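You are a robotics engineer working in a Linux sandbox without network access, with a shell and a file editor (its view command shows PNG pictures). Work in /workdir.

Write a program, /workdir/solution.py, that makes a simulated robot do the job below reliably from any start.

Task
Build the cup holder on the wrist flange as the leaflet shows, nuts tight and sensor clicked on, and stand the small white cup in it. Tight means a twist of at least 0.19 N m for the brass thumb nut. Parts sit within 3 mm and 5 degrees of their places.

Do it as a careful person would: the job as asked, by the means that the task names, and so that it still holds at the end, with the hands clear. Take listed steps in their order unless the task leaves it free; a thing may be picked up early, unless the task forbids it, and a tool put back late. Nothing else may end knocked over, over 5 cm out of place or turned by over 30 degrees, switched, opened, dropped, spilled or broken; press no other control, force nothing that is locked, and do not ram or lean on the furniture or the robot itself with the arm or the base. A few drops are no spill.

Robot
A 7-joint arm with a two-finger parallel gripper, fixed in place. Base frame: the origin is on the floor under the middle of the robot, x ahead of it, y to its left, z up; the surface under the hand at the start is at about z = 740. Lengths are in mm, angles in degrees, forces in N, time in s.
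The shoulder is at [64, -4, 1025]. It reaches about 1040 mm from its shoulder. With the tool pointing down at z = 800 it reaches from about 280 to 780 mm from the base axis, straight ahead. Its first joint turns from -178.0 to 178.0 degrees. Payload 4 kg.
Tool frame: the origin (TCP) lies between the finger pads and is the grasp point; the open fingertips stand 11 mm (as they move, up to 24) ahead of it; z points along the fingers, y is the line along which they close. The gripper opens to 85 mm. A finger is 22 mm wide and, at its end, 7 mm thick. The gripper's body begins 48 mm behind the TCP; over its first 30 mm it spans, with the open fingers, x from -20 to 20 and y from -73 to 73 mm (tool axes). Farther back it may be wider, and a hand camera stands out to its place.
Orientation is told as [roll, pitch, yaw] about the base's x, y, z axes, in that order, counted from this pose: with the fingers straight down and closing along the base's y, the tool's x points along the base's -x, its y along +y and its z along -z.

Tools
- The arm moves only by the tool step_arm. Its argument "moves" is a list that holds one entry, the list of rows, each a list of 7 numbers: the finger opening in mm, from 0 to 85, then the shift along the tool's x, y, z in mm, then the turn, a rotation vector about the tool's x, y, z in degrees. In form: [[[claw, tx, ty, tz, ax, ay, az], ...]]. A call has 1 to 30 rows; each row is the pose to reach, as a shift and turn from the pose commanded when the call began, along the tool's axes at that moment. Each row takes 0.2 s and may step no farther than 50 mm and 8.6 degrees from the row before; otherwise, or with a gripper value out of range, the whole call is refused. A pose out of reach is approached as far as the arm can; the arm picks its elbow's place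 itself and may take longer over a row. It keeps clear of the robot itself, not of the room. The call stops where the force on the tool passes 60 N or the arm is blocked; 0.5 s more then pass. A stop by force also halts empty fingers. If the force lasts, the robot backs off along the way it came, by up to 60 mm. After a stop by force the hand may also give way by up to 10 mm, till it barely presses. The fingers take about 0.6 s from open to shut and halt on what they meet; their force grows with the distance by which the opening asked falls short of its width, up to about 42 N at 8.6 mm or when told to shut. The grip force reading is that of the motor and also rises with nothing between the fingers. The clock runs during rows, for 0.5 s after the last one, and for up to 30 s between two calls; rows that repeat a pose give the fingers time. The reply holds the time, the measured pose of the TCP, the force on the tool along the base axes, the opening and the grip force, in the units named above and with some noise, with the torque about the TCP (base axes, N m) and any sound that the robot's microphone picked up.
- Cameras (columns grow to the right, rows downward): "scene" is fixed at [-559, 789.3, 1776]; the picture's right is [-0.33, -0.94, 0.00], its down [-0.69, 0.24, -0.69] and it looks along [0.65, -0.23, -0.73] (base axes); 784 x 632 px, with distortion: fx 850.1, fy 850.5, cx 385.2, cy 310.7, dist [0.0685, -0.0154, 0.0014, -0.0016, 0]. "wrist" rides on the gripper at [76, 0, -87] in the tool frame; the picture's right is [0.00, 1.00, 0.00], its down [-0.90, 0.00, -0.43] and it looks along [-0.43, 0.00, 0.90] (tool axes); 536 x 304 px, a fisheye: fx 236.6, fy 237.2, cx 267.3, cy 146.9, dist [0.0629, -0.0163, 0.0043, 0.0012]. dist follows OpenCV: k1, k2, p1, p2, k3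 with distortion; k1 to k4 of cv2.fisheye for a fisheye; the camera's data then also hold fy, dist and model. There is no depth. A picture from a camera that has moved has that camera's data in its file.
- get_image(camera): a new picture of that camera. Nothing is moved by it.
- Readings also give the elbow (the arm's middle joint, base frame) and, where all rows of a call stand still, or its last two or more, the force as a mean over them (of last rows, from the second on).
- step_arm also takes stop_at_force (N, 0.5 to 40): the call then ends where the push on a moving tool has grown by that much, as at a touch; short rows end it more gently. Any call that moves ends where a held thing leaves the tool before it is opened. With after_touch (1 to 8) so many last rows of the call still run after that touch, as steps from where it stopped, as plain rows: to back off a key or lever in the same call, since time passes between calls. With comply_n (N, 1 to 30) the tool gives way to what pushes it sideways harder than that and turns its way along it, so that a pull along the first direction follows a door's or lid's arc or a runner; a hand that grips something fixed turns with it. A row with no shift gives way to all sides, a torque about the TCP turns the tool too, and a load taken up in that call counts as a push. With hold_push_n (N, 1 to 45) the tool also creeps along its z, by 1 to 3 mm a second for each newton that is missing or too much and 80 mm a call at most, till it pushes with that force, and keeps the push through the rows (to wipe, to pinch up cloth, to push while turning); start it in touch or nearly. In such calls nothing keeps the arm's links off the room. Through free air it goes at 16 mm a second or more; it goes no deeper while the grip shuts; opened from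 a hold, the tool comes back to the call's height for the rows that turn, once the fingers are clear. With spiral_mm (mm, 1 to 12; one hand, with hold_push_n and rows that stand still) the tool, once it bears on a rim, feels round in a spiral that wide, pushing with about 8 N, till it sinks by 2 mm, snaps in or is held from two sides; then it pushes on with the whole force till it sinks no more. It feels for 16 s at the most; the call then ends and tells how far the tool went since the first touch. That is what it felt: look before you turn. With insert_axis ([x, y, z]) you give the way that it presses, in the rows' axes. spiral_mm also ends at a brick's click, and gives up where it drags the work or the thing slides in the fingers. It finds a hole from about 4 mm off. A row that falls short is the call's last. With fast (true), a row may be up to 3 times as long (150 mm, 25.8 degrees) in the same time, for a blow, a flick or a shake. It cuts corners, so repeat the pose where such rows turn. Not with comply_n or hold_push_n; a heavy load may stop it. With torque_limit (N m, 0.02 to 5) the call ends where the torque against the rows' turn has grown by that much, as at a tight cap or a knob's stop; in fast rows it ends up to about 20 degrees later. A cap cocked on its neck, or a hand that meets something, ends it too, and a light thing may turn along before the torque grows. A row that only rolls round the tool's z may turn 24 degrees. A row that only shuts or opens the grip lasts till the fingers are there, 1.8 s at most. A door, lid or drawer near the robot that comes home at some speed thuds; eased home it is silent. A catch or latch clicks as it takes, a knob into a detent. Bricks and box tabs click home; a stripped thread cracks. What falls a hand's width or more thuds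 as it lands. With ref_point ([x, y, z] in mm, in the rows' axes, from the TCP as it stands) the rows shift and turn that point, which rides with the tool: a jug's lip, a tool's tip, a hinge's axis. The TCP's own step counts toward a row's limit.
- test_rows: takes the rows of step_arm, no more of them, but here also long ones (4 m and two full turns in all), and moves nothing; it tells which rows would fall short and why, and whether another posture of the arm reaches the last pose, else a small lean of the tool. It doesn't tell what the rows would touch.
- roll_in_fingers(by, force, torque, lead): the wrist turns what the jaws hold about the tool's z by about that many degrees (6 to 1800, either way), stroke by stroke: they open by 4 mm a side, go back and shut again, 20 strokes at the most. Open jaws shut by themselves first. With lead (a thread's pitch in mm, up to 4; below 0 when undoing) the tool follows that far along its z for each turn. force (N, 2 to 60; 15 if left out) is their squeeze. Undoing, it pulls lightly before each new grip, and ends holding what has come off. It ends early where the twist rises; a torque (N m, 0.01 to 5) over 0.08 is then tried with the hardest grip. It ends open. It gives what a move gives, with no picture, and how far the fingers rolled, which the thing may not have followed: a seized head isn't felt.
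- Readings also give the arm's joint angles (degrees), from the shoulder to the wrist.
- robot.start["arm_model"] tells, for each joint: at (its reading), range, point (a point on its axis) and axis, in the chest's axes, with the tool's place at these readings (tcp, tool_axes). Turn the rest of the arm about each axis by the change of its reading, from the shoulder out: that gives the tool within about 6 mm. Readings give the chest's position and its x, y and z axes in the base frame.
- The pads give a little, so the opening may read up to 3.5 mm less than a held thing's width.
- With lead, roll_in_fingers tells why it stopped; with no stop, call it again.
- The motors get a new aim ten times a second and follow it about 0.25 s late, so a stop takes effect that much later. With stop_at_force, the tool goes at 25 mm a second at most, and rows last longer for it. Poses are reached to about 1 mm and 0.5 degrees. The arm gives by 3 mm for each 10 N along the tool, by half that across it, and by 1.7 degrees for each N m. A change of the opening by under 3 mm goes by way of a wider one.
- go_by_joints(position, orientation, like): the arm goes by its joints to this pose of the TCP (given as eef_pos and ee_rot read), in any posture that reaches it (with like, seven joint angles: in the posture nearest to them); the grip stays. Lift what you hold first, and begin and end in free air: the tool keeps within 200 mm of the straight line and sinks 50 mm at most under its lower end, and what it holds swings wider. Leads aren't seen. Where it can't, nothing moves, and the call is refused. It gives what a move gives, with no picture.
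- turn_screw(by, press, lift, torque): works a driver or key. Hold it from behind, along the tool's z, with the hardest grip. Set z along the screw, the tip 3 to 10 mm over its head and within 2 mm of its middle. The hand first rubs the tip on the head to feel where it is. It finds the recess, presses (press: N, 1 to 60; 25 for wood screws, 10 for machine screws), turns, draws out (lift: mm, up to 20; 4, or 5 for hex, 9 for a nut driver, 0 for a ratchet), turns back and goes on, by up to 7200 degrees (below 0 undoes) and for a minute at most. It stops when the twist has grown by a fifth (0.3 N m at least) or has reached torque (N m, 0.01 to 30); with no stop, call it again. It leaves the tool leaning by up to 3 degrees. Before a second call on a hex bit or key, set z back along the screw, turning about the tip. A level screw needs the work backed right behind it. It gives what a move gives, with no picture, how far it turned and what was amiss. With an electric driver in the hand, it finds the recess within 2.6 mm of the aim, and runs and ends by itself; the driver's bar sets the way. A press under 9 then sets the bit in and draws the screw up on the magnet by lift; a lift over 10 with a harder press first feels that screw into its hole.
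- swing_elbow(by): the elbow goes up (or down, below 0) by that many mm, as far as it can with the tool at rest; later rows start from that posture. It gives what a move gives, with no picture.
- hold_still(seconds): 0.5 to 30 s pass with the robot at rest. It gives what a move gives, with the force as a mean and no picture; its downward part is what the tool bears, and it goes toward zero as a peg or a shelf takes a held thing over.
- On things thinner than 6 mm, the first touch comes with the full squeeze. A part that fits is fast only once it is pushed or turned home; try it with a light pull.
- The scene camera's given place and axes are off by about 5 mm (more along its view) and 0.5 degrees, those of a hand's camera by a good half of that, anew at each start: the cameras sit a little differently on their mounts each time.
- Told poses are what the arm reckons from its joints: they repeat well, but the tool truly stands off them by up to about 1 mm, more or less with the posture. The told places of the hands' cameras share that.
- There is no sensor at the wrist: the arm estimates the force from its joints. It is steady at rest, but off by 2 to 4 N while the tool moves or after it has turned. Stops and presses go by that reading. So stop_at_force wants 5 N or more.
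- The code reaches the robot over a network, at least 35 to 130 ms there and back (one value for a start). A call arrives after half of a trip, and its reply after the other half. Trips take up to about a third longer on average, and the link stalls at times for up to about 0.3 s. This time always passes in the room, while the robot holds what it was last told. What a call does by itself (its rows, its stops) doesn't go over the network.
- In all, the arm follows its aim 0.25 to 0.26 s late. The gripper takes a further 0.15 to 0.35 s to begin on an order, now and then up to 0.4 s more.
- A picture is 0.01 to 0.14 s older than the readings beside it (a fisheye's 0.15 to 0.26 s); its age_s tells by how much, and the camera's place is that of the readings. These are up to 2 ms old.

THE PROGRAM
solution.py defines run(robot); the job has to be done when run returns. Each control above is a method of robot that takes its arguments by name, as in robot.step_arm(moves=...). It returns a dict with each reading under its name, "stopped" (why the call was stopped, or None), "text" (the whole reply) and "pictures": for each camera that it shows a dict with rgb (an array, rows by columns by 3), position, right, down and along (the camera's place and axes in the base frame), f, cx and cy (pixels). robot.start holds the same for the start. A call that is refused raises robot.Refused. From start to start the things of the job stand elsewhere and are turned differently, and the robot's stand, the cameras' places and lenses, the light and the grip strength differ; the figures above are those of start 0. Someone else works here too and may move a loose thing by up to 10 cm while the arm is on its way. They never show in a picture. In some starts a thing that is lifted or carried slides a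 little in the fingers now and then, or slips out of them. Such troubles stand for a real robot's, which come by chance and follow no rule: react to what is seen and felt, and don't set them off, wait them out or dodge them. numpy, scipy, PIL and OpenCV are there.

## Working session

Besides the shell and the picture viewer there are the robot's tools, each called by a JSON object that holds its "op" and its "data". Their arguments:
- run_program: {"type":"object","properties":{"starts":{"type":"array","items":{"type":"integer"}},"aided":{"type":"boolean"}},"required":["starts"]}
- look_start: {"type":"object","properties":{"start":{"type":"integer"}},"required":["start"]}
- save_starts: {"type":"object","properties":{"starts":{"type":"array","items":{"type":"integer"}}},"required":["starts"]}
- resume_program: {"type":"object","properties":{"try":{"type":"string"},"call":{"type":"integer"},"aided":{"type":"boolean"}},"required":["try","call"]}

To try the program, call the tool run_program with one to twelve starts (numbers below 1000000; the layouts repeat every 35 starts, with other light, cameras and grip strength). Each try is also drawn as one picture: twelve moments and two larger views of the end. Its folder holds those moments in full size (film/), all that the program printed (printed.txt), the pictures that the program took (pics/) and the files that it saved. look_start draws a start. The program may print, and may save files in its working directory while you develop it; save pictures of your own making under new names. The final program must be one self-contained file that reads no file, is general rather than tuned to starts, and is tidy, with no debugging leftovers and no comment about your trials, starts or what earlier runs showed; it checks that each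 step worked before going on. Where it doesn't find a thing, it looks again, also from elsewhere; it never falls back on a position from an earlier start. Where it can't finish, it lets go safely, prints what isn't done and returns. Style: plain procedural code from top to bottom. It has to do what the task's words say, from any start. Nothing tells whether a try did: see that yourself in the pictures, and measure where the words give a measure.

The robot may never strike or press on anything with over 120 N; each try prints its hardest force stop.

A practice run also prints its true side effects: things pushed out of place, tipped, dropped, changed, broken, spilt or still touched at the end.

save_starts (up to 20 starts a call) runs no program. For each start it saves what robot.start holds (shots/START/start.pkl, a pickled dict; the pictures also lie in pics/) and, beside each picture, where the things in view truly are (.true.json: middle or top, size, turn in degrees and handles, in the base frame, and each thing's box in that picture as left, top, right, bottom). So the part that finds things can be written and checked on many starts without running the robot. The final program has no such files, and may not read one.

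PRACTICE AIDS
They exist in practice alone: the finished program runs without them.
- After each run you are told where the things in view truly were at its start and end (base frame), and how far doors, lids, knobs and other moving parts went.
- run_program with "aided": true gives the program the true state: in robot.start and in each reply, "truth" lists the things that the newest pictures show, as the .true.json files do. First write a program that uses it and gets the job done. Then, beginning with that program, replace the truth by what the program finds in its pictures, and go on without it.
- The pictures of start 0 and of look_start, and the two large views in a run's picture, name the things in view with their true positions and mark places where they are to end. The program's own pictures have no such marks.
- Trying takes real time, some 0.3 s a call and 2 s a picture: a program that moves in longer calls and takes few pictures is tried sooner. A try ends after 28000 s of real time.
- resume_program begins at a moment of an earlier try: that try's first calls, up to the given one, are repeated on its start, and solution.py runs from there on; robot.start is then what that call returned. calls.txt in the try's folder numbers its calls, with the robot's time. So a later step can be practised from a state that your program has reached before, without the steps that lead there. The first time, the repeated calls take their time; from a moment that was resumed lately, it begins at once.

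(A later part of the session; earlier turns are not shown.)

```bash
cd /workdir && cat src/d_work.py; cat src/z_dev.py
```

```text
# ---------------------------------------------------------------- finding the things

LOOSE = ['arm', 'spacer', 'liner', 'cup', 'block', 'first nut', 'second nut', 'sensor', 'pin']
SURE = {'arm': 0.75, 'spacer': 0.68, 'liner': 0.5, 'cup': 0.8, 'block': 0.5, 'nut': 0.55, 'sensor': 0.45, 'pin': 0.45}


def screens():
    return ['stand', 'leaflet'] + mounted


def sweep():
    """Pictures of the whole work area from above."""
    views = []
    for offset in (-5, 10, 25, 40, -20, -35, -50):
        azimuth = bearing(state['centre']) + offset
        pose = np.r_[540 * heading(azimuth), TABLE + 320, 0, 12, azimuth - 90]
        try:
            travel(pose) if views or 'stand' in places else go_elbow_up(pose)
            views.append(look())
        except Trouble as trouble:
            print('Left out a view:', trouble)
    return views


def views_round(point, height, turns):
    views = []
    for turn in turns:
        travel(upright(point[0], point[1], height, from_shoulder(point)[1] + turn))
        views.append(look())
    return views


def survey():
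    """Finds the stand, measures it and the camera's mount from all sides, and finds all the rest."""
    far = sweep()
    state['table colour'] = table_colour(far, state['centre'])
    facing = bearing(state['centre']) - 90 + np.arange(-72, 73, 4)
    stand, score = search('stand', far, state['centre'], 320, yaws=facing)
    dev_log('stand', stand, score)  #DEV
    if score < 0.55:
        raise Trouble('the tool stand is not in sight')
    places['stand'] = stand
    places['leaflet'], _ = search('leaflet', far, put(stand, [0, 180, 0]), 200, yaws=stand[5] + np.arange(-40, 41, 2))
    slack, mount_slack = (7, 7, 0, 0, 0, 7), (4, 4, 4, 0.55, 0.55, 0.55)
    stand, mount, _ = fit(EDGES['stand'], far, stand, slack, reaches=(5, 4, 3, 2), mount_slack=mount_slack)
    dev_log('far fit', stand, mount)  #DEV
    state['mount'] = mount
    close = views_round(stand, TABLE + 200, (-60, -140, -220, -300))
    stand, mount, share = fit(EDGES['stand'], far + close, stand, slack, reaches=(6, 5, 4, 3, 2, 1.5, 1.5),
                              mount_slack=mount_slack)
    dev_log('near fit', stand, mount, share)  #DEV
    state['mount'], places['stand'] = mount, stand
    if share < 0.4:
        raise Trouble('the tool stand could not be measured')
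    for name in LOOSE:
        places[name], score = search(kind_of(name), far + close, stand, 520, screens(), list(map(solid, places)))
        dev_log('found', name, places[name], score)  #DEV
    spread = put(inverse(stand), obstacles(None))[:, :2]
    state['table'] = spread.min(axis=0), spread.max(axis=0)


def measure(name, views, pose, **options):
    """Fits an upright thing at its known height. Gives its pose and the share of its edges that agree."""
    kind = kind_of(name)
    pose, _, share = fit(EDGES[kind], views, pose, (5, 5, 0, 0, 0, 5 * (kind in YAWS)), **options)
    return pose, share


def spot(name, views, half, least_share=0.45):
    """Looks for a loose thing round its last known place, and notes where it is."""
    kind, taken = kind_of(name), [solid(other) for other in places if other != name]
    for _ in range(3):
        guess, score = search(kind, views, places[name], half, screens(), taken)
        if score < SURE[kind]:
            dev_log('spot none', name, round(score, 2))  #DEV
            return False
        pose, share = measure(name, views, guess, screens=screens())
        dev_log('spot', name, pose, round(score, 2), round(share, 2), 'moved %.1f' % apart(pose, places[name]))  #DEV
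        if share > least_share:
            places[name] = pose
            return True
        taken.append(put(guess, ring(10, 0)))
    return False


def seek(name):
    """Looks for a thing that is not where it was, from round about and then over the whole table."""
    radius, azimuth = from_shoulder(places[name])
    point = state['shoulder'][:2] + np.clip(radius, 330, 600) * heading(min(azimuth, 92))
    views = views_round(point, TABLE + 270, (-90, -180, -270))
    if any(spot(name, some, 180) for some in [views] + [[view] for view in views]):
        return
    views += sweep() + views_round(places['stand'], TABLE + 250, (-90, -180, -270))
    places[name] = places['stand'].copy()
    if not any(spot(name, some, 520) for some in [views] + [[view] for view in views]):
        raise Trouble('the %s is not in sight' % name)


# ---------------------------------------------------------------- handling the parts

# The width between the pads, the opening to go down with, the opening that holds, the fingertips'
# height on the upright part, and the heights between which its flanks take the pads.
GRIPS = {'pin': (12, 30, 0, 24, (12, 38)), 'spacer': (56, 72, 0, 3, (0, 12)), 'arm': (24, 42, 0, 3, (0, 12)),
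         'nut': (24, 40, 0, 5, (5, 14)), 'sensor': (16, 32, 0, 11, (6, 21)), 'liner': (60, 74, 0, 16, (15, 24)),
         'cup': (57, 74, 52, 39, (50, 56))}
TILTS = (0, 5, 10, 20, 30, 40, 50, 60, -5, -10, -20, -30)

# Each part's seat in the stand's axes (x towards the ring, y along the studs), and the height at which
# its underside meets the first hole, stud or peg on the way there.
SEATS = {'pin': (upright(0, 0, 68, -90), 80), 'spacer': (upright(0, 0, 80, -90), 116.5),
         'arm': (upright(0, 0, 92), 116.5), 'first nut': (upright(0, 30, 104, -90), 116.5),
         'second nut': (upright(0, -30, 104, -90), 116.5), 'sensor': (upright(44.5, 0, 104), 112),
         'liner': (upright(92, 0, 86), 100), 'cup': (upright(92, 0, 89.5), 110)}


def seat_of(name):
    return compose(places['stand'], SEATS[name][0])


def obstacles(but, things=None):
    things = places if things is None else things
    return np.vstack([put(pose, SOLIDS[kind_of(name)]) for name, pose in things.items() if name != but])


def clearance(pose, opening, points):
    """The least distance from the hand, on its way straight down, to the points and the table."""
    middle = backed(pose, 150)
    points = points[np.hypot(*(points - middle[:3])[:, :2].T) < 130 + 230 * np.sin(np.radians(abs(pose[4])))]
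    points = (points - np.arange(0, 160, 10)[:, None, None] * UP).reshape(-1, 3)
    local = (points[points[:, 2] > TABLE] - pose[:3]) @ axes(pose) @ DOWN
    local[:, 1] = abs(local[:, 1])
    local = local[(abs(local[:, 0] - 20) < 110) & (local[:, 1] < 100) & (local[:, 2] < 50)][:, None]
    boxes = np.vstack([finger_boxes(opening), HAND_BOXES])
    gaps = np.maximum(np.maximum(boxes[:, 0] - local, local - boxes[:, 1]), 0)
    corners = np.array([corner for box in HAND_BOXES for corner in itertools.product(*box.T)])
    return np.linalg.norm(gaps, axis=2).min(initial=put(pose, corners @ DOWN)[:, 2].min() - TABLE)


def off_table(tips):
    """The fingertips' pose, raised till their lower corners pass over the table."""
    return raised(tips, max(TABLE + 2 + 11 * np.sin(np.radians(abs(tips[4]))) - tips[2], 0))


def upright_grasps(name):
    """The ways to take an upright part: a cost, the fingertips' pose, the width and the opening, and
    the roll to set it down at, which is None where it can be mounted from that grasp."""
    kind = kind_of(name)
    width, opening, _, height, _ = GRIPS[kind]
    if kind == 'arm':
        holds = [(yaw / 18, (44, 0, yaw), width, opening, True) for yaw in (0, 180)]
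        holds += [(5, (0, y, yaw), 56, 72, False) for y in (-28, 28) for yaw in (90, 270)]
    elif kind == 'spacer':
        holds = [(abs(x) / 4, (x, 0, yaw), width, opening, x == 0) for x in (0, -20, 20) for yaw in (0, 180)]
        holds += [(20, (0, 0, yaw + skew), width, 85, False) for skew in (-22, 22) for yaw in (0, 180)]
    else:
        yaws = np.arange(0, 360, 15) + places['stand'][5] - places[name][5]
        holds = [(3 * abs(shift) + less, (*(shift * heading(yaw)), yaw), width, opening - less, shift == 0)
                 for yaw in yaws for less in (0, 7) for shift in ((0, -6, 6) if width < 30 else (0,))]
    for (cost, (x, y, yaw), width, opening, proper), tilt in itertools.product(holds, TILTS):
        tips = np.r_[[x, y] - 4 * np.sin(np.radians(tilt)) * heading(yaw), height, 0, tilt, yaw]
        proper = proper and tilt == 0
        yield (cost + abs(tilt) + 60 * (not proper), off_table(compose(places[name], tips)), width, opening,
               None if proper else 0)


def fallen_grasps(name):
    """The ways to take a part that lies or is upside down; those that turn it up a stage cost less."""
    kind, roll = kind_of(name), roll_of(name)
    width, opening, _, _, span = GRIPS[kind]
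    flank = line(span[0] * UP, span[1] * UP, 10)
    better = ROLLS[kind][ROLLS[kind].index(roll) - 1]
    better = state.get('goal', better)  #DEV
    for spin in range(0, 360, 20) if roll % 180 == 0 else [0]:
        part = places[name] + upright(0, 0, 0, spin)
        for side, tilt, goal, less in itertools.product((-90, 90), TILTS, (better, roll), (0, 7)):
            tips = off_table(backed(np.r_[put(part, flank.mean(axis=0)), 0, tilt, part[5] + side], -8))
            turn = compose(resting(kind, part, goal, part[5]), inverse(part))
            after = compose(turn, tips)
            if abs(after[3]) < 1 and -46 < after[4] < 66:
                tips = compose(inverse(turn), off_table(after))
                on_pad = put(inverse(tips), put(part, flank))
                cover = np.mean((abs(on_pad[:, 0]) < 10) & (on_pad[:, 2] > 1))
                cost = 60 + abs(tilt) if goal == roll else max(-35 - after[4], 0)
                if cover > 0.2:
                    yield cost + less + 30 * (1 - cover), tips, width, opening - less, goal
    if roll == 90:
        length = PROFILES[kind][-1][1]
        for side, tilt in itertools.product((0, 180), TILTS):
            tips = np.r_[put(places[name], length / 2 * UP)[:2], TABLE, 0, tilt, places[name][5] + side]
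            yield 90 + abs(tilt), off_table(tips), length, length + 14, roll


def plan_grasp(name, things=None, barred=()):
    """The handiest grasp that is in reach and keeps the hand clear of everything else, or None."""
    others, best, least = obstacles(name, things), None, np.inf
    ways = fallen_grasps(name) if roll_of(name) else upright_grasps(name)
    ways = fallen_grasps(name) if state.get('goal') else ways  #DEV
    for cost, tips, width, opening, goal in sorted(ways, key=lambda way: way[0]):
        if cost >= least:
            break
        pose = backed(tips, fingertip(width))
        strain = arm_strain(pose)
        cost += strain + abs(wrap(pose[5] - state['aim'][5])) / 25
        if cost >= least or any(near(pose, bad, 15, 4) for bad in barred):
            continue
        room = min(clearance(pose, gap, others) for gap in (opening, width))
        cost += 2 * max(9 - room, 0) ** 2
        if room > 1 and cost < least and (opening == 85 or clearance(pose, opening, solid(name)) > 1.5):
            best, least = dict(pose=pose, width=width, opening=opening, goal=goal, room=room, cost=cost), cost
    return best


def pick_up(name):
    """Takes the part from the table. Gives True where it can be mounted from this grasp."""
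    kind, barred = kind_of(name), []
    for _ in range(8):
        grasp = plan_grasp(name, barred=barred)
        if not grasp:
            raise Trouble('the hand cannot get at the %s' % name)
        dev_log('grasp', name, grasp)  #DEV
        rise()
        state['opening'] = grasp['opening']
        try:
            travel(over(grasp['pose']))
        except Trouble:
            barred.append(grasp['pose'])
            continue
        high = look()
        for other in SEATS:
            if other != name and other not in mounted and apart(places[other], places[name]) < 200:
                spot(other, [high], 110, least_share=0.65)
        if not spot(name, [high], 120):
            seek(name)
            continue
        grasp = plan_grasp(name, barred=barred)
        if not grasp or not near(over(grasp['pose']), hand(), 20, 20):
            continue
        if not in_reach([over(grasp['pose']), grasp['pose']]):
            barred.append(grasp['pose'])
            continue
        state['opening'] = grasp['opening']
        move(over(grasp['pose']), backed(grasp['pose'], GRIPS[kind][4] - GRIPS[kind][3] + 16))
        low = look()
        seen, share = measure(name, [low], places[name], screens=screens())
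        dev_log('low', seen, share)  #DEV
        if share < 0.3 or apart(seen, places[name]) > 3:
            continue
        seen, _ = measure(name, [high, low], places[name], screens=screens(), reaches=(2, 1.5, 1.5))
        dev_log('both', seen)  #DEV
        pose = compose(seen, compose(inverse(places[name]), grasp['pose']))
        places[name] = seen
        feel(pose, pace=4)
        if np.linalg.norm(hand()[:3] - pose[:3]) > 2.5:
            continue
        if abs(grip(GRIPS[kind][2]) - grasp['width'] + 1) > 3.5:
            grip(grasp['opening'])
            continue
        if kind not in YAWS:
            seen[5] = hand()[5]
        inside = compose(inverse(hand()), seen)
        if grasp['proper']:
            inside[[1, 5]] = 0, 180 * round(inside[5] / 180)
        state['held'] = dict(name=name, pose=inside, width=state['reading']['width'], opening=grasp['opening'])
        del places[name]
        dev_log('held', state['held'])  #DEV
        dev_look()  #DEV
        move(raised(state['aim'], 6), over(raised(state['aim'], 6)), pace=20)
        return grasp['proper']
    raise Trouble('the %s could not be taken' % name)


def let_go():
    """Opens the fingers and draws them off the part."""
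    held, state['held'] = state['held'], None
    places[held['name']] = compose(hand(), held['pose'])
    grip(held['opening'])
    rise()


def free_spots(held):
    """Poses for the held part, roomy and near ones first, on the span of table that the things lay on."""
    kind, stand, (low, high) = kind_of(held['name']), places['stand'], state['table']
    points = np.vstack([obstacles(None), put(seat_of('arm'), SOLIDS['arm'])])[::3, :2]
    rest, rated = resting(kind, (0, 0), held['goal'] or 0, 0), []
    holder = compose(rest, inverse(held['pose']))
    for point in put(stand, slab(low[0], high[0], low[1], 120, 0, 20)):
        radius, azimuth = from_shoulder(point)
        if not (300 < radius < 660 and azimuth < 95 and apart(point, stand) > 130):
            continue
        around = points[np.hypot(*(points - point[:2]).T) < 200]
        for turn in (0, -45, 45, -90, 90):
            pose = rest + upright(*point[:2], 0, azimuth + 180 + turn - holder[5])
            outline = put(pose, SOLIDS[kind][::7])
            room = np.linalg.norm(outline[:, None, :2] - around, axis=2).min(initial=99)
            local = put(inverse(stand), outline)[:, :2]
            overhang = np.maximum(low - local, local - high).max(initial=0)
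            if room > 15 and overhang < 25:
                rated.append((apart(pose, hand()) - 12 * min(room, 60) + 15 * overhang + 8 * max(radius - 600, 0)
                              + 3 * arm_strain(compose(pose, inverse(held['pose']))), pose))
    return [pose for cost, pose in sorted(rated, key=lambda entry: entry[0]) if cost < np.inf]


def put_down():
    """Sets the held part down on a free patch of the table, in easy reach."""
    held = state['held']
    for part in free_spots(held):
        pose = compose(part, inverse(held['pose']))
        if clearance(pose, held['opening'], obstacles(None)) > 8 and in_reach(route(over(pose)) + [pose]):
            break
    else:
        raise Trouble('there is no free patch for the %s' % held['name'])
    dev_log('put down', part, pose)  #DEV
    travel(over(pose))
    move(raised(pose, 20))
    feel(raised(pose, -4), pace=2)
    move(raised(state['aim'], 0.7))
    let_go()
    places[held['name']] = resting(kind_of(held['name']), places[held['name']], part[3], part[5])


def clear_the_way():
    """Moves those parts away from the stand that would be hard to take once their turn has come."""
    waiting = [name for name in SEATS if name not in mounted]
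    for name in waiting[:0:-1] * 2:
        if min(apart(places[name], places['stand']), apart(places[name], seat_of('cup'))) < 150:
            later = dict(places, **{other: seat_of(other) for other in waiting[:waiting.index(name)]})
            then, now = plan_grasp(name, later), plan_grasp(name)
            if now and (not then or then['cost'] > now['cost'] + 25):
                pick_up(name)
                put_down()


# ---------------------------------------------------------------- assembling

def insert(name):
    """Lowers the held part onto its seat; a nut as far as the start of the thread."""
    kind, held = kind_of(name), state['held']
    seat, entry = raised(seat_of(name), 6 * (kind == 'nut')), TABLE + SEATS[name][1]
    if kind == 'spacer':
        held['pose'][5] = 0
    hover = compose(raised(seat, entry - seat[2] + 12), inverse(held['pose']))
    travel(over(hover))
    move(hover)
    view, expected = look(), compose(hand(), held['pose'])
    part, _, share = fit(EDGES[kind], [view], expected, (2, 0.3, 0, 0, 0, 0))
    dev_log('in hand x', compose(inverse(expected), part), round(share, 2))  #DEV
    free, _, free_share = fit(EDGES[kind], [view], expected, (2, 0.3, 2, 0, 4, 0), reaches=(8, 6, 4, 3, 2, 1.5, 1.5))  #DEV
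    dev_log('in hand free', compose(inverse(expected), free), round(free_share, 2))  #DEV
    if share < 0.35 or not near(part, expected, 2.5, 3):
        raise Trouble('the %s has shifted in the fingers' % name)
    target = compose(seat, inverse(held['pose']))
    feel(raised(target, -3))
    dev_log('short', hand() - target)  #DEV
    text = state['reading']['text']
    if hand()[2] > target[2] + 1.5 or kind == 'sensor' and 'snap' not in text:
        text += press(25 if kind == 'sensor' else 12, spiral_mm=3)
        dev_log('short after spiral', hand() - target)  #DEV
    if hand()[2] > target[2] + 1.5 or kind == 'sensor' and 'snap' not in text:
        dev_look()  #DEV
        raise Trouble('the %s does not go onto its seat' % name)


def holds_twist(name):
    """Turns the nut on with the hardest grip. Gives True once it bears the twist that is asked."""
    state['opening'] = 40
    pose = backed(raised(seat_of(name), 5), fingertip(24))
    pose[5] = from_shoulder(pose)[1] + 240
    travel(over(pose))
    move(raised(pose, 16))
    feel(pose)
    grip(0)
    twists = []
    while len(twists) < 12 and sum(twist >= TIGHT for twist in twists[-6:]) < 3 or len(twists) < 6:
        follow(between(state['aim'], state['aim'] + upright(0, 0, 0, -10), 9))
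        twists.append(state['reading']['wrist_torque'][2])
    dev_log('twists', twists, dev_yaw())  #DEV
    grip(34)
    return sum(twist >= TIGHT for twist in twists[-6:]) >= 3


def tighten(name):
    """Runs the nut down its stud and pulls it tight."""
    state['held'] = None
    places[name] = seat_of(name)
    for _ in range(8):
        reply = note(state['robot'].roll_in_fingers(by=1800, lead=1, torque=0.3))
        dev_log('rolled', reply['stopped'], dev_yaw())  #DEV
        if reply['stopped'] and holds_twist(name):
            return rise()
    raise Trouble('the %s does not come tight' % name)


def on_seat(name, view):
    kind, seat = kind_of(name), seat_of(name)
    part, share = measure(name, [view], seat)
    score = search(kind, [view], seat, 6, yaws=[seat[5]])[1]
    dev_log('on seat', name, part - seat, round(share, 2), round(score, 2))  #DEV
    return share > 0.45 and score > SURE[kind] / 2 and near(part, seat, 3, 5)


def check_seat(name):
    """Looks whether the part is on its seat, if need be from two more sides."""
    return on_seat(name, look()) or any(on_seat(name, views_round(seat_of(name), safe_height() + 10, [turn])[0])
                                        for turn in (-120, -240))


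def install(name):
    for _ in range(6):
        try:
            if state['held']:
                put_down()
            if not pick_up(name):
                continue
            insert(name)
            tighten(name) if kind_of(name) == 'nut' else let_go()
            places[name] = seat_of(name)
            mounted.append(name)
            if check_seat(name):
                return
            mounted.remove(name)
            places[name][2] = TABLE
            raise Trouble('the %s is not on its seat' % name)
        except Trouble as trouble:
            print('Trying again:', trouble)
            dev_log('TROUBLE', trouble)  #DEV
    raise Trouble('the %s could not be mounted' % name)


def stand_down():
    """Leaves what the hand holds on a free patch, or else straight below, and draws the hand back."""
    for step in (put_down, lambda: feel(raised(state['aim'], -200)), let_go):
        try:
            if state['held']:
                step()
        except Trouble as trouble:
            print('While letting go:', trouble)
    try:
        rise()
    except Trouble as trouble:
        print('While drawing back:', trouble)


def run(robot):
    places.clear()
    mounted.clear()
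    scene, model = robot.start['pictures']['scene'], robot.start['arm_model']
    state.update(robot=robot, opening=85, held=None, mount=np.zeros(6),
                 shoulder=np.add(robot.start['chest position'], model['point'][1]),
                 centre=scene['position'] + scene['along'] * (TABLE - scene['position'][2]) / scene['along'][2])
    note(robot.start)
    try:
        survey()
        for name in SEATS:
            if name in ('pin', 'arm'):
                clear_the_way()
            install(name)
        move(raised(state['aim'], 40))
        print('The cup holder is built and the cup stands in it.')
    except Trouble as trouble:
        print('Stopped:', trouble)
        stand_down()
        print('Not done:', ', '.join(name for name in SEATS if name not in mounted))


import pickle, time, sys, traceback
np.set_printoptions(precision=2, suppress=True, linewidth=250)
DEV = dict(f=None, n=0, t0=time.time())
SKIP = ('time_s', 'eef_pos', 'ee_rot', 'wrist_force', 'wrist_torque', 'width', 'gripper_force', 'joint angles', 'elbow', 'chest position', 'chest axes', "joints allow a turn about the tool's z of", 'mean force')


def dev_log(*a):
    if DEV['f'] is None:
        DEV['f'] = open('out.txt', 'w')
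    print('#', *a, file=DEV['f'], flush=True)


def dev_reply(r):
    who = [f.name for f in traceback.extract_stack()[:-2] if f.filename == traceback.extract_stack()[-1].filename][-3:]
    extra = [l for l in r['text'].split('\n') if l.split(':')[0] not in SKIP]
    dev_log('   ', '>'.join(who), r['time_s'], r['eef_pos'], r['ee_rot'], 'F', r['wrist_force'], 'Tz', r['wrist_torque'][2], 'w', r['width'], r['gripper_force'], 'j', [round(r['joint angles'][i]) for i in (2, 6)], extra or '', r.get('stopped') or '', dev_truth(r))


def dev_truth(r):
    held = state.get('held')
    if not held or not r.get('truth'):
        return ''
    key = {'spacer': 'plate'}.get(kind_of(held['name']), kind_of(held['name']))
    ts = [t for t in r['truth'] if t['name'].endswith(key)]
    if not ts:
        return ''
    t = min(ts, key=lambda t: np.linalg.norm(np.array(t['centre']) - hand()[:3]))
    return 'HELD %s %s tilt %d' % (key, np.round(put(inverse(hand()), t['centre']), 1), t['tilt'])


def dev_picture(r):
    DEV['n'] += 1
    with open('views.pkl', 'ab') as f:
        pickle.dump(dict(n=DEV['n'], picture=r['pictures']['wrist'], hand=hand(), width=state['reading']['width'], truth=r.get('truth'), mount=state['mount'], held=state['held'], places=dict(places), mounted=list(mounted), colour=state.get('table colour')), f)
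    dev_log('picture', DEV['n'], 'wall %d' % (time.time() - DEV['t0']))
    if r.get('truth'):
        dev_log('      truth', ' '.join('%s%s/%d/%d' % (t['name'].split()[-1], [round(c) for c in t['centre']], t['yaw'], t['tilt']) for t in r['truth'] if apart(t['centre'], hand()) < 130))


def dev_look():
    look()


def dev_yaw():
    return [(t['yaw'], t['centre'][2]) for t in state['reading'].get('truth') or [] if 'nut' in t['name'] and apart(t['centre'], hand()) < 10]
```

```bash
cd /workdir && tail -90 solution.py; cat vis.py geo.py summ.py; ls runs
```

```text
    t = min(ts, key=lambda t: np.linalg.norm(np.array(t['centre']) - hand()[:3]))
    return 'HELD %s %s tilt %d' % (key, np.round(put(inverse(hand()), t['centre']), 1), t['tilt'])


def dev_picture(r):
    DEV['n'] += 1
    with open('views.pkl', 'ab') as f:
        pickle.dump(dict(n=DEV['n'], picture=r['pictures']['wrist'], hand=hand(), width=state['reading']['width'], truth=r.get('truth'), mount=state['mount'], held=state['held'], places=dict(places), mounted=list(mounted), colour=state.get('table colour')), f)
    dev_log('picture', DEV['n'], 'wall %d' % (time.time() - DEV['t0']))
    if r.get('truth'):
        dev_log('      truth', ' '.join('%s%s/%d/%d' % (t['name'].split()[-1], [round(c) for c in t['centre']], t['yaw'], t['tilt']) for t in r['truth'] if apart(t['centre'], hand()) < 130))


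def dev_look():
    look()


def dev_yaw():
    return [(t['yaw'], t['centre'][2]) for t in state['reading'].get('truth') or [] if 'nut' in t['name'] and apart(t['centre'], hand()) < 10]


def blind_pick(name):
    kind = kind_of(name)
    barred = []
    for _ in range(5):
        grasp = plan_grasp(name, barred=barred)
        dev_log('grasp', name, grasp)
        state['opening'] = grasp['opening']
        rise()
        if in_reach(route(over(grasp['pose'])) + [grasp['pose']]):
            break
        barred.append(grasp['pose'])
    travel(over(grasp['pose'])); look()
    move(raised(grasp['pose'], 40)); look()
    feel(grasp['pose'], pace=4); look()
    w = grip(GRIPS[kind][2])
    if abs(w - grasp['width'] + 1) > 3.5:
        grip(grasp['opening']); rise()
        raise Trouble('missed %s %.1f' % (name, w))
    seen = places.pop(name)
    if abs(wrap(seen[3])) % 180 < 1:
        options = [seen * [1, 1, 1, 1, 1, 0] + upright(0, 0, 0, hand()[5] + s) for s in (90, -90)]
        def ok(p):
            t = compose(compose(resting(kind, p, grasp['goal'] or 0, p[5]), inverse(p)), hand())
            return abs(t[3]) < 3 and -48 < t[4] < 68
        seen = [p for p in options if ok(p)][0]
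    state['held'] = dict(name=name, pose=compose(inverse(hand()), seen), width=w, opening=grasp['opening'], goal=grasp['goal'])
    dev_log('held', state['held'])
    rise()


def run(robot):
    scene, model = robot.start['pictures']['scene'], robot.start['arm_model']
    state.update(robot=robot, opening=85, held=None, mount=np.zeros(6),
                 shoulder=np.add(robot.start['chest position'], model['point'][1]),
                 centre=scene['position'] + scene['along'] * (TABLE - scene['position'][2]) / scene['along'][2])
    note(robot.start)
    survey()
    def sync(name):
        key = kind_of(name)
        H = PROFILES[key][-1][1]
        mid = put(places[name], H / 2 * UP)
        t = min([t for t in state['reading']['truth'] if t['name'].endswith(key)], key=lambda t: apart(t['centre'], mid))
        dev_log('SYNC', name, places[name], mid, t['centre'], t['yaw'], t['tilt'])
        if roll_of(name) % 180 == 0 or apart(t['centre'], mid) > 4:
            places[name][:2] += np.array(t['centre'][:2]) - mid[:2]
        return t['tilt']
    def looks(name):
        state['opening'] = 85
        mid = put(places[name], PROFILES[kind_of(name)][-1][1] / 2 * UP)
        views_round(mid, TABLE + 177, (-180, -90))
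        return sync(name)
    for name in ('pin', 'first nut', 'sensor', 'liner', 'cup'):
        rolls = ROLLS[kind_of(name)]
        try:
            looks(name)
            for goal in list(rolls[1:]) + list(rolls[-2::-1]):
                for _ in range(3):
                    state['goal'] = goal
                    blind_pick(name)
                    put_down()
                    tilt = looks(name)
                    print(name, 'goal', goal, 'now', roll_of(name), 'true tilt', tilt)
                    if abs(tilt - roll_of(name)) > 20:
                        raise Trouble('unexpected')
                    if roll_of(name) == goal:
                        break
        except (Trouble, TypeError) as trouble:
            print(name, 'trouble', trouble)
            stand_down()
import pickle,glob,sys
from solution import *
import solution as S, geo
S.dev_log=lambda *a:None
def load(run):
    f=open(sorted(glob.glob(f'/workdir/runs/{run}*/views.pkl'),key=len)[0],'rb'); D={}
    while 1:
        try: d=pickle.load(f)
        except EOFError: return D
        d['view']=make_view(d['picture'],d['hand'],d['width']); D[d['n']]=d
def use(d):
    state['mount']=d['mount']; state['table colour']=d['colour']; places.clear(); places.update(d['places']); mounted[:]=d['mounted']
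    return d['view']
def crop(view,samples,pose,size=360,text='',scr=()):
    sight=open_sight(view,scr); pts,found,n,w=find_edges(view,sight,samples,pose,state['mount'],1.5)
    al=project(view,put(pose,samples[:,:3])); uv=project(view,put(pose,pts)); c=(al.min(0)+al.max(0))/2; k=size/2/max(np.ptp(al,axis=0).max()*.7,14)
    M=np.array([[k,0,size/2-k*c[0]],[0,k,size/2-k*c[1]]]); im=cv2.warpAffine(view['rgb']*(.6+.4*sight[...,None]),M,(size,size),flags=cv2.INTER_CUBIC).clip(0,255).astype(np.uint8)
    for u,f,ww in zip(uv@M[:,:2].T+M[:,2],found@M[:,:2].T+M[:,2],w):
        cv2.circle(im,(int(u[0]*16),int(u[1]*16)),20,(255,0,0),-1,cv2.LINE_AA,4)
        if ww>.3: cv2.circle(im,(int(f[0]*16),int(f[1]*16)),14,(0,255,0),-1,cv2.LINE_AA,4)
    cv2.putText(im,text,(4,14),0,.5,(0,255,255),1); return im
import numpy as np, cv2, pickle, json
from scipy.spatial.transform import Rotation as Rot
R0=np.diag([-1.,1,-1])
def axes(p):
    M=np.array([p['right'],p['down'],p['along']],float).T
    u,_,v=np.linalg.svd(M); return u@v
def proj(p,P):
    c=(np.asarray(P,float)-p['position'])@axes(p)
    d=p['dist']
    if p['model']=='fisheye':
        r=np.hypot(c[...,0],c[...,1])+1e-12; t=np.arctan2(r,c[...,2]); t2=t*t
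        s=t*(1+t2*(d[0]+t2*(d[1]+t2*(d[2]+t2*d[3]))))/r
        x,y=c[...,0]*s,c[...,1]*s
    else:
        a,b=c[...,0]/c[...,2],c[...,1]/c[...,2]; r2=a*a+b*b
        k=1+r2*(d[0]+r2*(d[1]+r2*d[4]))
        x=a*k+2*d[2]*a*b+d[3]*(r2+2*a*a); y=b*k+d[2]*(r2+2*b*b)+2*d[3]*a*b
    return np.stack([p['f']*x+p['cx'],p['fy']*y+p['cy']],-1)
def rays(p,uv):
    uv=np.asarray(uv,float).reshape(-1,1,2)
    K=np.array([[p['f'],0,p['cx']],[0,p['fy'],p['cy']],[0,0,1]])
    n=(cv2.fisheye.undistortPoints(uv,K,np.array(p['dist'],float)) if p['model']=='fisheye' else cv2.undistortPoints(uv,K,np.array(p['dist'],float))).reshape(-1,2)
    r=np.c_[n,np.ones(len(n))]@axes(p).T
    return r/np.linalg.norm(r,axis=1)[:,None]
def onz(p,uv,z):
    r=rays(p,uv); return p['position']+r*((z-p['position'][2])/r[:,2])[:,None]
def tri(ps,uvs):
    A=0;b=0
    for p,uv in zip(ps,uvs):
        r=rays(p,uv)[0]; M=np.eye(3)-np.outer(r,r); A=A+M; b=b+M@p['position']
    return np.linalg.solve(A,b)
def ortho(p,c,half,res,z,yaw=0):
    n=int(2*half/res); g=(np.arange(n)-(n-1)/2)*res
    X,Y=np.meshgrid(g,-g); a=np.radians(yaw)
    P=np.stack([c[0]+X*np.cos(a)-Y*np.sin(a),c[1]+X*np.sin(a)+Y*np.cos(a),0*X+z],-1)
    uv=proj(p,P).astype(np.float32)
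    return cv2.remap(p['rgb'],uv[...,0],uv[...,1],cv2.INTER_CUBIC)
def start(i): return pickle.load(open(f'/workdir/shots/{i}/start.pkl','rb'))
def truth(i): return json.load(open(f'/workdir/shots/{i}/pics/000_scene.true.json'))['things']
def save(n,im): cv2.imwrite('/workdir/v/'+n+'.png',im[:,:,::-1] if im.ndim==3 else im)
def grid(ims,n):
    ims=list(ims); 
    while len(ims)%n: ims.append(ims[0]*0)
    return np.vstack([np.hstack(ims[j:j+n]) for j in range(0,len(ims),n)])
import sys,re,glob
for d in sorted(glob.glob('runs/%s*'%sys.argv[1])):
    print('==',d); line=''; held=[]
    def flush():
        global line,held
        if line:
            h=[]
            for x in held:
                if not h or max(abs(a-b) for a,b in zip(x,h[-1]))>2.2: h.append(x)
            print(line,'|',' -> '.join('(%.0f,%.0f,%.0f t%d)'%tuple(x) for x in h) if len(h)>1 else '')
        line='';held=[]
    num=lambda s:[float(x) for x in re.findall(r'-?\d+\.?\d*',s)]
    for l in open(d+'/out.txt'):
        if l.startswith('# held'): flush(); line=l.split("'")[3].split()[-1][:4].ljust(4)+' w'+l.split("'width': ")[1].split(',')[0]
        elif l.startswith('# in hand free'): v=num(l); line+=' free x%.1f z%.1f p%.0f %.2f'%(v[0],v[2],v[4],v[6])
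        elif l.startswith('# in hand'): v=num(l); line+=' ih %.1f %.1f %.2f'%(v[0],v[1],v[6])
        elif l.startswith('# short'): v=num(l); line+=' %s %.1f'%('SPIRAL' if 'spiral' in l else 'short',v[2])
        elif l.startswith('# on seat'): v=num(l); line+=' seat %.1f %.1f y%.1f %.2f %.2f'%(v[0],v[1],v[5],v[6],v[7])
        elif l.startswith('# twists'): v=num(l.split(']')[0]); line+=' tw n%d m%.2f %s'%(len(v),sum(v[-6:])/6,l.split('] ')[1].strip())
        elif l.startswith('# rolled') and 'None' not in l: line+=' roll'+l[l.index('['):].strip()+('' if 'rose to the torque asked' in l else l[8:60])
        elif l.startswith('# put down'): line+=' PUT'
        elif l.startswith('# TROUBLE'): line+=' !!'+l[10:-1]
        if 'HELD' in l: held.append(num(l.split('HELD')[1]))
    flush()
003_start1
004_start0
005_start0
006_start0
007_start0
008_start0
009_start0
010_start0
011_start36
011_start37
011_start38
011_start43
011_start44
011_start47
011_start49
011_start54
011_start57
011_start63
011_start65
011_start66
012_start38
013_start0
014_start0
015_start0
016_start0
017_start12
017_start15
017_start19
017_start27
017_start28
017_start3
017_start31
017_start8
018_start11
018_start13
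018_start14
018_start16
018_start17
018_start2
018_start28
018_start3
018_start4
018_start5
018_start7
018_start9
019_start11
019_start2
```

```bash
cd /workdir && cat t18.py t12.py t9.py; nproc; free -g; cat shots/0/pics/*scene*.true.json | head -c 3000
```

```text
from vis import *
for run in ('014','017_start31','017_start3','017_start12','017_start19','017_start28','017_start8'):
    D=load(run)
    for n,d in D.items():
        if d['held'] and d['held']['name'] in ('liner','sensor','cup') and d['hand'][2]>840:
            v=use(d); name=d['held']['name']; exp=compose(d['hand'],d['held']['pose']); places[name]=exp
            arm0=seat_of('arm')
            scr=[name]+[m for m in mounted if m not in('arm','spacer')]
            arm,_,sh=fit(EDGES['arm'],[v],arm0,(1,1,1,0,0,1),scr)
            arm2,_,sh2=fit(EDGES['arm'],[v],arm0,(1,1,0,0,0,1),scr)
            part,_,sp=fit(EDGES[name],[v],exp,(2,.5,2,0,0,0))
            x=SEATS[name][0][0]
            loc=lambda p: put(inverse(arm0),p)-[x,0,0]
            print(run,n,name,'seat',loc(put(arm,[x,0,0])),round(sh,2),'zfix',loc(put(arm2,[x,0,0]))[:2],'part',loc(part[:3])[:2],round(part[2]-exp[2],1),round(sp,2),'REL',(loc(part[:3])-loc(put(arm,[x,0,0])))[:2])
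import sys,time,pickle,os
from solution import *
import solution as S, geo
S.dev_log=lambda *a:None
LY=pickle.load(open('layouts.pkl','rb'))
for i in range(35):
    if i in (6,10,34): continue
    st,lf=LY[i]
    if i==28: st=upright(380,534,740,-45)
    places.clear(); mounted.clear(); places['stand']=st; places['leaflet']=lf
    for t in geo.truth(i):
        k=t['name'].split()[-1]; p=upright(*t['centre'][:2],740,t['yaw'])
        if k=='leaflet': continue
        if k=='plate': k='spacer'; p[5]+=90
        if k=='arm': p=compose(p,upright(-49.5,0,0))
        if k=='nut': k='second nut' if 'first nut' in places else 'first nut'
        places[k]=p
    state.update(shoulder=np.array([64,-4,1025.]),held=None,aim=upright(*st[:2],940,-130))
    spread = put(inverse(st), obstacles(None))[:, :2]; state['table'] = spread.min(axis=0), spread.max(axis=0)
    out=[]; t0=time.time()
    def pick(name):
        g=plan_grasp(name)
        if not g: out.append('**%s NONE d%d**'%(name,from_shoulder(places[name])[0])); return None
        state['held']=dict(name=name,pose=compose(inverse(g['pose']),places[name]),opening=g['opening'])
        if kind_of(name) not in YAWS: state['held']['pose']=compose(inverse(g['pose']),upright(*places[name][:3],g['pose'][5]))
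        state['reading']=dict(eef_pos=g['pose'][:3],ee_rot=g['pose'][3:]); state['aim']=g['pose']
        if not g['proper'] or g['room']<6: out.append('%s t%d r%.0f o%d s%d'%(name.split()[-1][:3],g['pose'][4],g['room'],g['opening'],stretch(g['pose'])))
        del places[name]
        return g['proper']
    def down():
        held=state['held']
        if not held: return
        for part in free_spots(held):
            pose = compose(part, inverse(held['pose']))
            wrist = from_shoulder(backed(pose, 309.5))[0]
            if 260 < wrist < 660 and clearance(pose, held['opening'], obstacles(None)) > 10: break
        else: out.append('**NOSPOT**'); part=upright(300,200,740)
        room=np.linalg.norm(put(part,SOLIDS[kind_of(held['name'])])[::3,None,:2]-obstacles(None)[::2,:2],axis=2).min()
        out.append('>%d'%room); places[held['name']]=part; state['held']=None
    S.pick_up=pick; S.put_down=down
    for name in SEATS:
        if name in('pin','arm'): out.append('['); clear_the_way(); out.append(']')
        for _ in range(3):
            r=pick(name)
            if r or r is None: break
            down()
        state['held']=None; places[name]=seat_of(name); mounted.append(name)
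    print(i,' '.join(out).replace('[ ]',''),'%.0fs'%(time.time()-t0),flush=True)
import sys,time,pickle
exec(open('src/a_model.py').read()+open('src/b_vision.py').read())
import geo
for s in (36,37,38,44,47,49,54,57,63,65,66):
    L=pickle.load(open(f'runs/011_start{s}/log.pkl','rb'))
    sc=geo.start(s%35)['pictures']['scene']; c=sc['position']+sc['along']*(740-sc['position'][2])/sc['along'][2]
    t0=time.time()
    state['mount']=np.zeros(6); places.clear()
    V=[make_view(l[3],np.r_[l[1],l[2]],l[5]) for l in L[1:8]]
    state['table colour']=table_colour(V,c)
    az=bearing(c)
    st,q=search('stand',V,c,300,yaws=np.arange(az-90-60,az-90+61,4)); places['stand']=st
    out='%d stand %s %.2f'%(s,st[[0,1,5]].round(),q)
    lf,q=search('leaflet',V,put(st,[0,180,0]),200,yaws=st[5]+np.arange(-30,31,2)); places['leaflet']=lf
    tl=[t for l in L for t in l[4] if t['name']=='leaflet']
    out+=' leaf %.2f'%q+(str((put(lf,[0,96,0])[:2]-tl[0]['centre'][:2]).round())+'%d'%(lf[5]-tl[0]['yaw']) if tl else '')
    TT=geo.truth(s%35)+[t for l in L for t in l[4]]
    for name in ('arm','spacer','liner','cup','block','first nut','second nut','sensor','pin'):
        k=kind_of(name)
        p,q=search(k,V,st,520,screens=('stand','leaflet'),taken=list(places)); places[name]=p
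        pc=put(p,[49.5 if k=='arm' else 0,0,0])
        d=min(apart(pc,t['centre']) for t in TT if t['name'].endswith({'spacer':'plate'}.get(k,k)))
        p2,q2=search(k,V,st,520,screens=('stand','leaflet'),taken=list(places)) if name!='first nut' else (0,0)
        out+=' | %s %.2f/%.2f d%.0f'%(k[:3],q,q2,d)
    print(out,'%.0fs'%(time.time()-t0),flush=True)
2
               total        used        free      shared  buff/cache   available
Mem:               3           0           3           0           0           3
Swap:              0           0           0
{"time_s": 0.0, "things": [{"name": "brass centring pin", "centre": [255.0, 834.0, 760.0], "size": [12.0, 12.0, 40.0], "yaw": -40.0, "tilt": 0, "foot_top_z": [740.0, 780.0], "box": [167, 414, 179, 435]}, {"name": "black spacer plate", "centre": [277.0, 401.0, 746.0], "size": [56.0, 84.0, 12.0], "yaw": 169.0, "tilt": 0, "foot_top_z": [740.0, 752.0], "box": [412, 329, 469, 364]}, {"name": "beige ring arm", "centre": [90.0, 648.0, 750.0], "size": [155.0, 84.0, 20.0], "yaw": 76.0, "tilt": 0, "foot_top_z": [740.0, 759.0], "box": [271, 452, 384, 510]}, {"name": "blue ring liner", "centre": [479.0, 391.0, 752.0], "size": [60.0, 60.0, 24.0], "yaw": -124.0, "tilt": 0, "foot_top_z": [740.0, 764.0], "box": [386, 246, 419, 277]}, {"name": "small white vanilla cup", "centre": [400.0, 280.0, 781.0], "size": [57.0, 57.0, 81.0], "yaw": -135.0, "tilt": 0, "foot_top_z": [740.0, 821.0], "box": [463, 245, 497, 289]}, {"name": "brass thumb nut", "centre": [318.0, 605.0, 747.0], "size": [25.0, 25.0, 15.0], "yaw": -83.0, "tilt": 0, "foot_top_z": [740.0, 755.0], "box": [304, 350, 320, 366]}, {"name": "brass thumb nut", "centre": [521.0, 320.0, 747.0], "size": [25.0, 25.0, 15.0], "yaw": -49.0, "tilt": 0, "foot_top_z": [740.0, 755.0],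 "box": [424, 233, 438, 246]}, {"name": "orange cup sensor", "centre": [476.0, 235.0, 751.0], "size": [16.0, 16.0, 23.0], "yaw": -175.0, "tilt": 0, "foot_top_z": [740.0, 763.0], "box": [479, 237, 488, 249]}, {"name": "steel pin block", "centre": [191.0, 502.0, 748.0], "size": [50.0, 50.0, 16.0], "yaw": -45.0, "tilt": 0, "foot_top_z": [740.0, 756.0], "box": [379, 381, 421, 421]}]}
```

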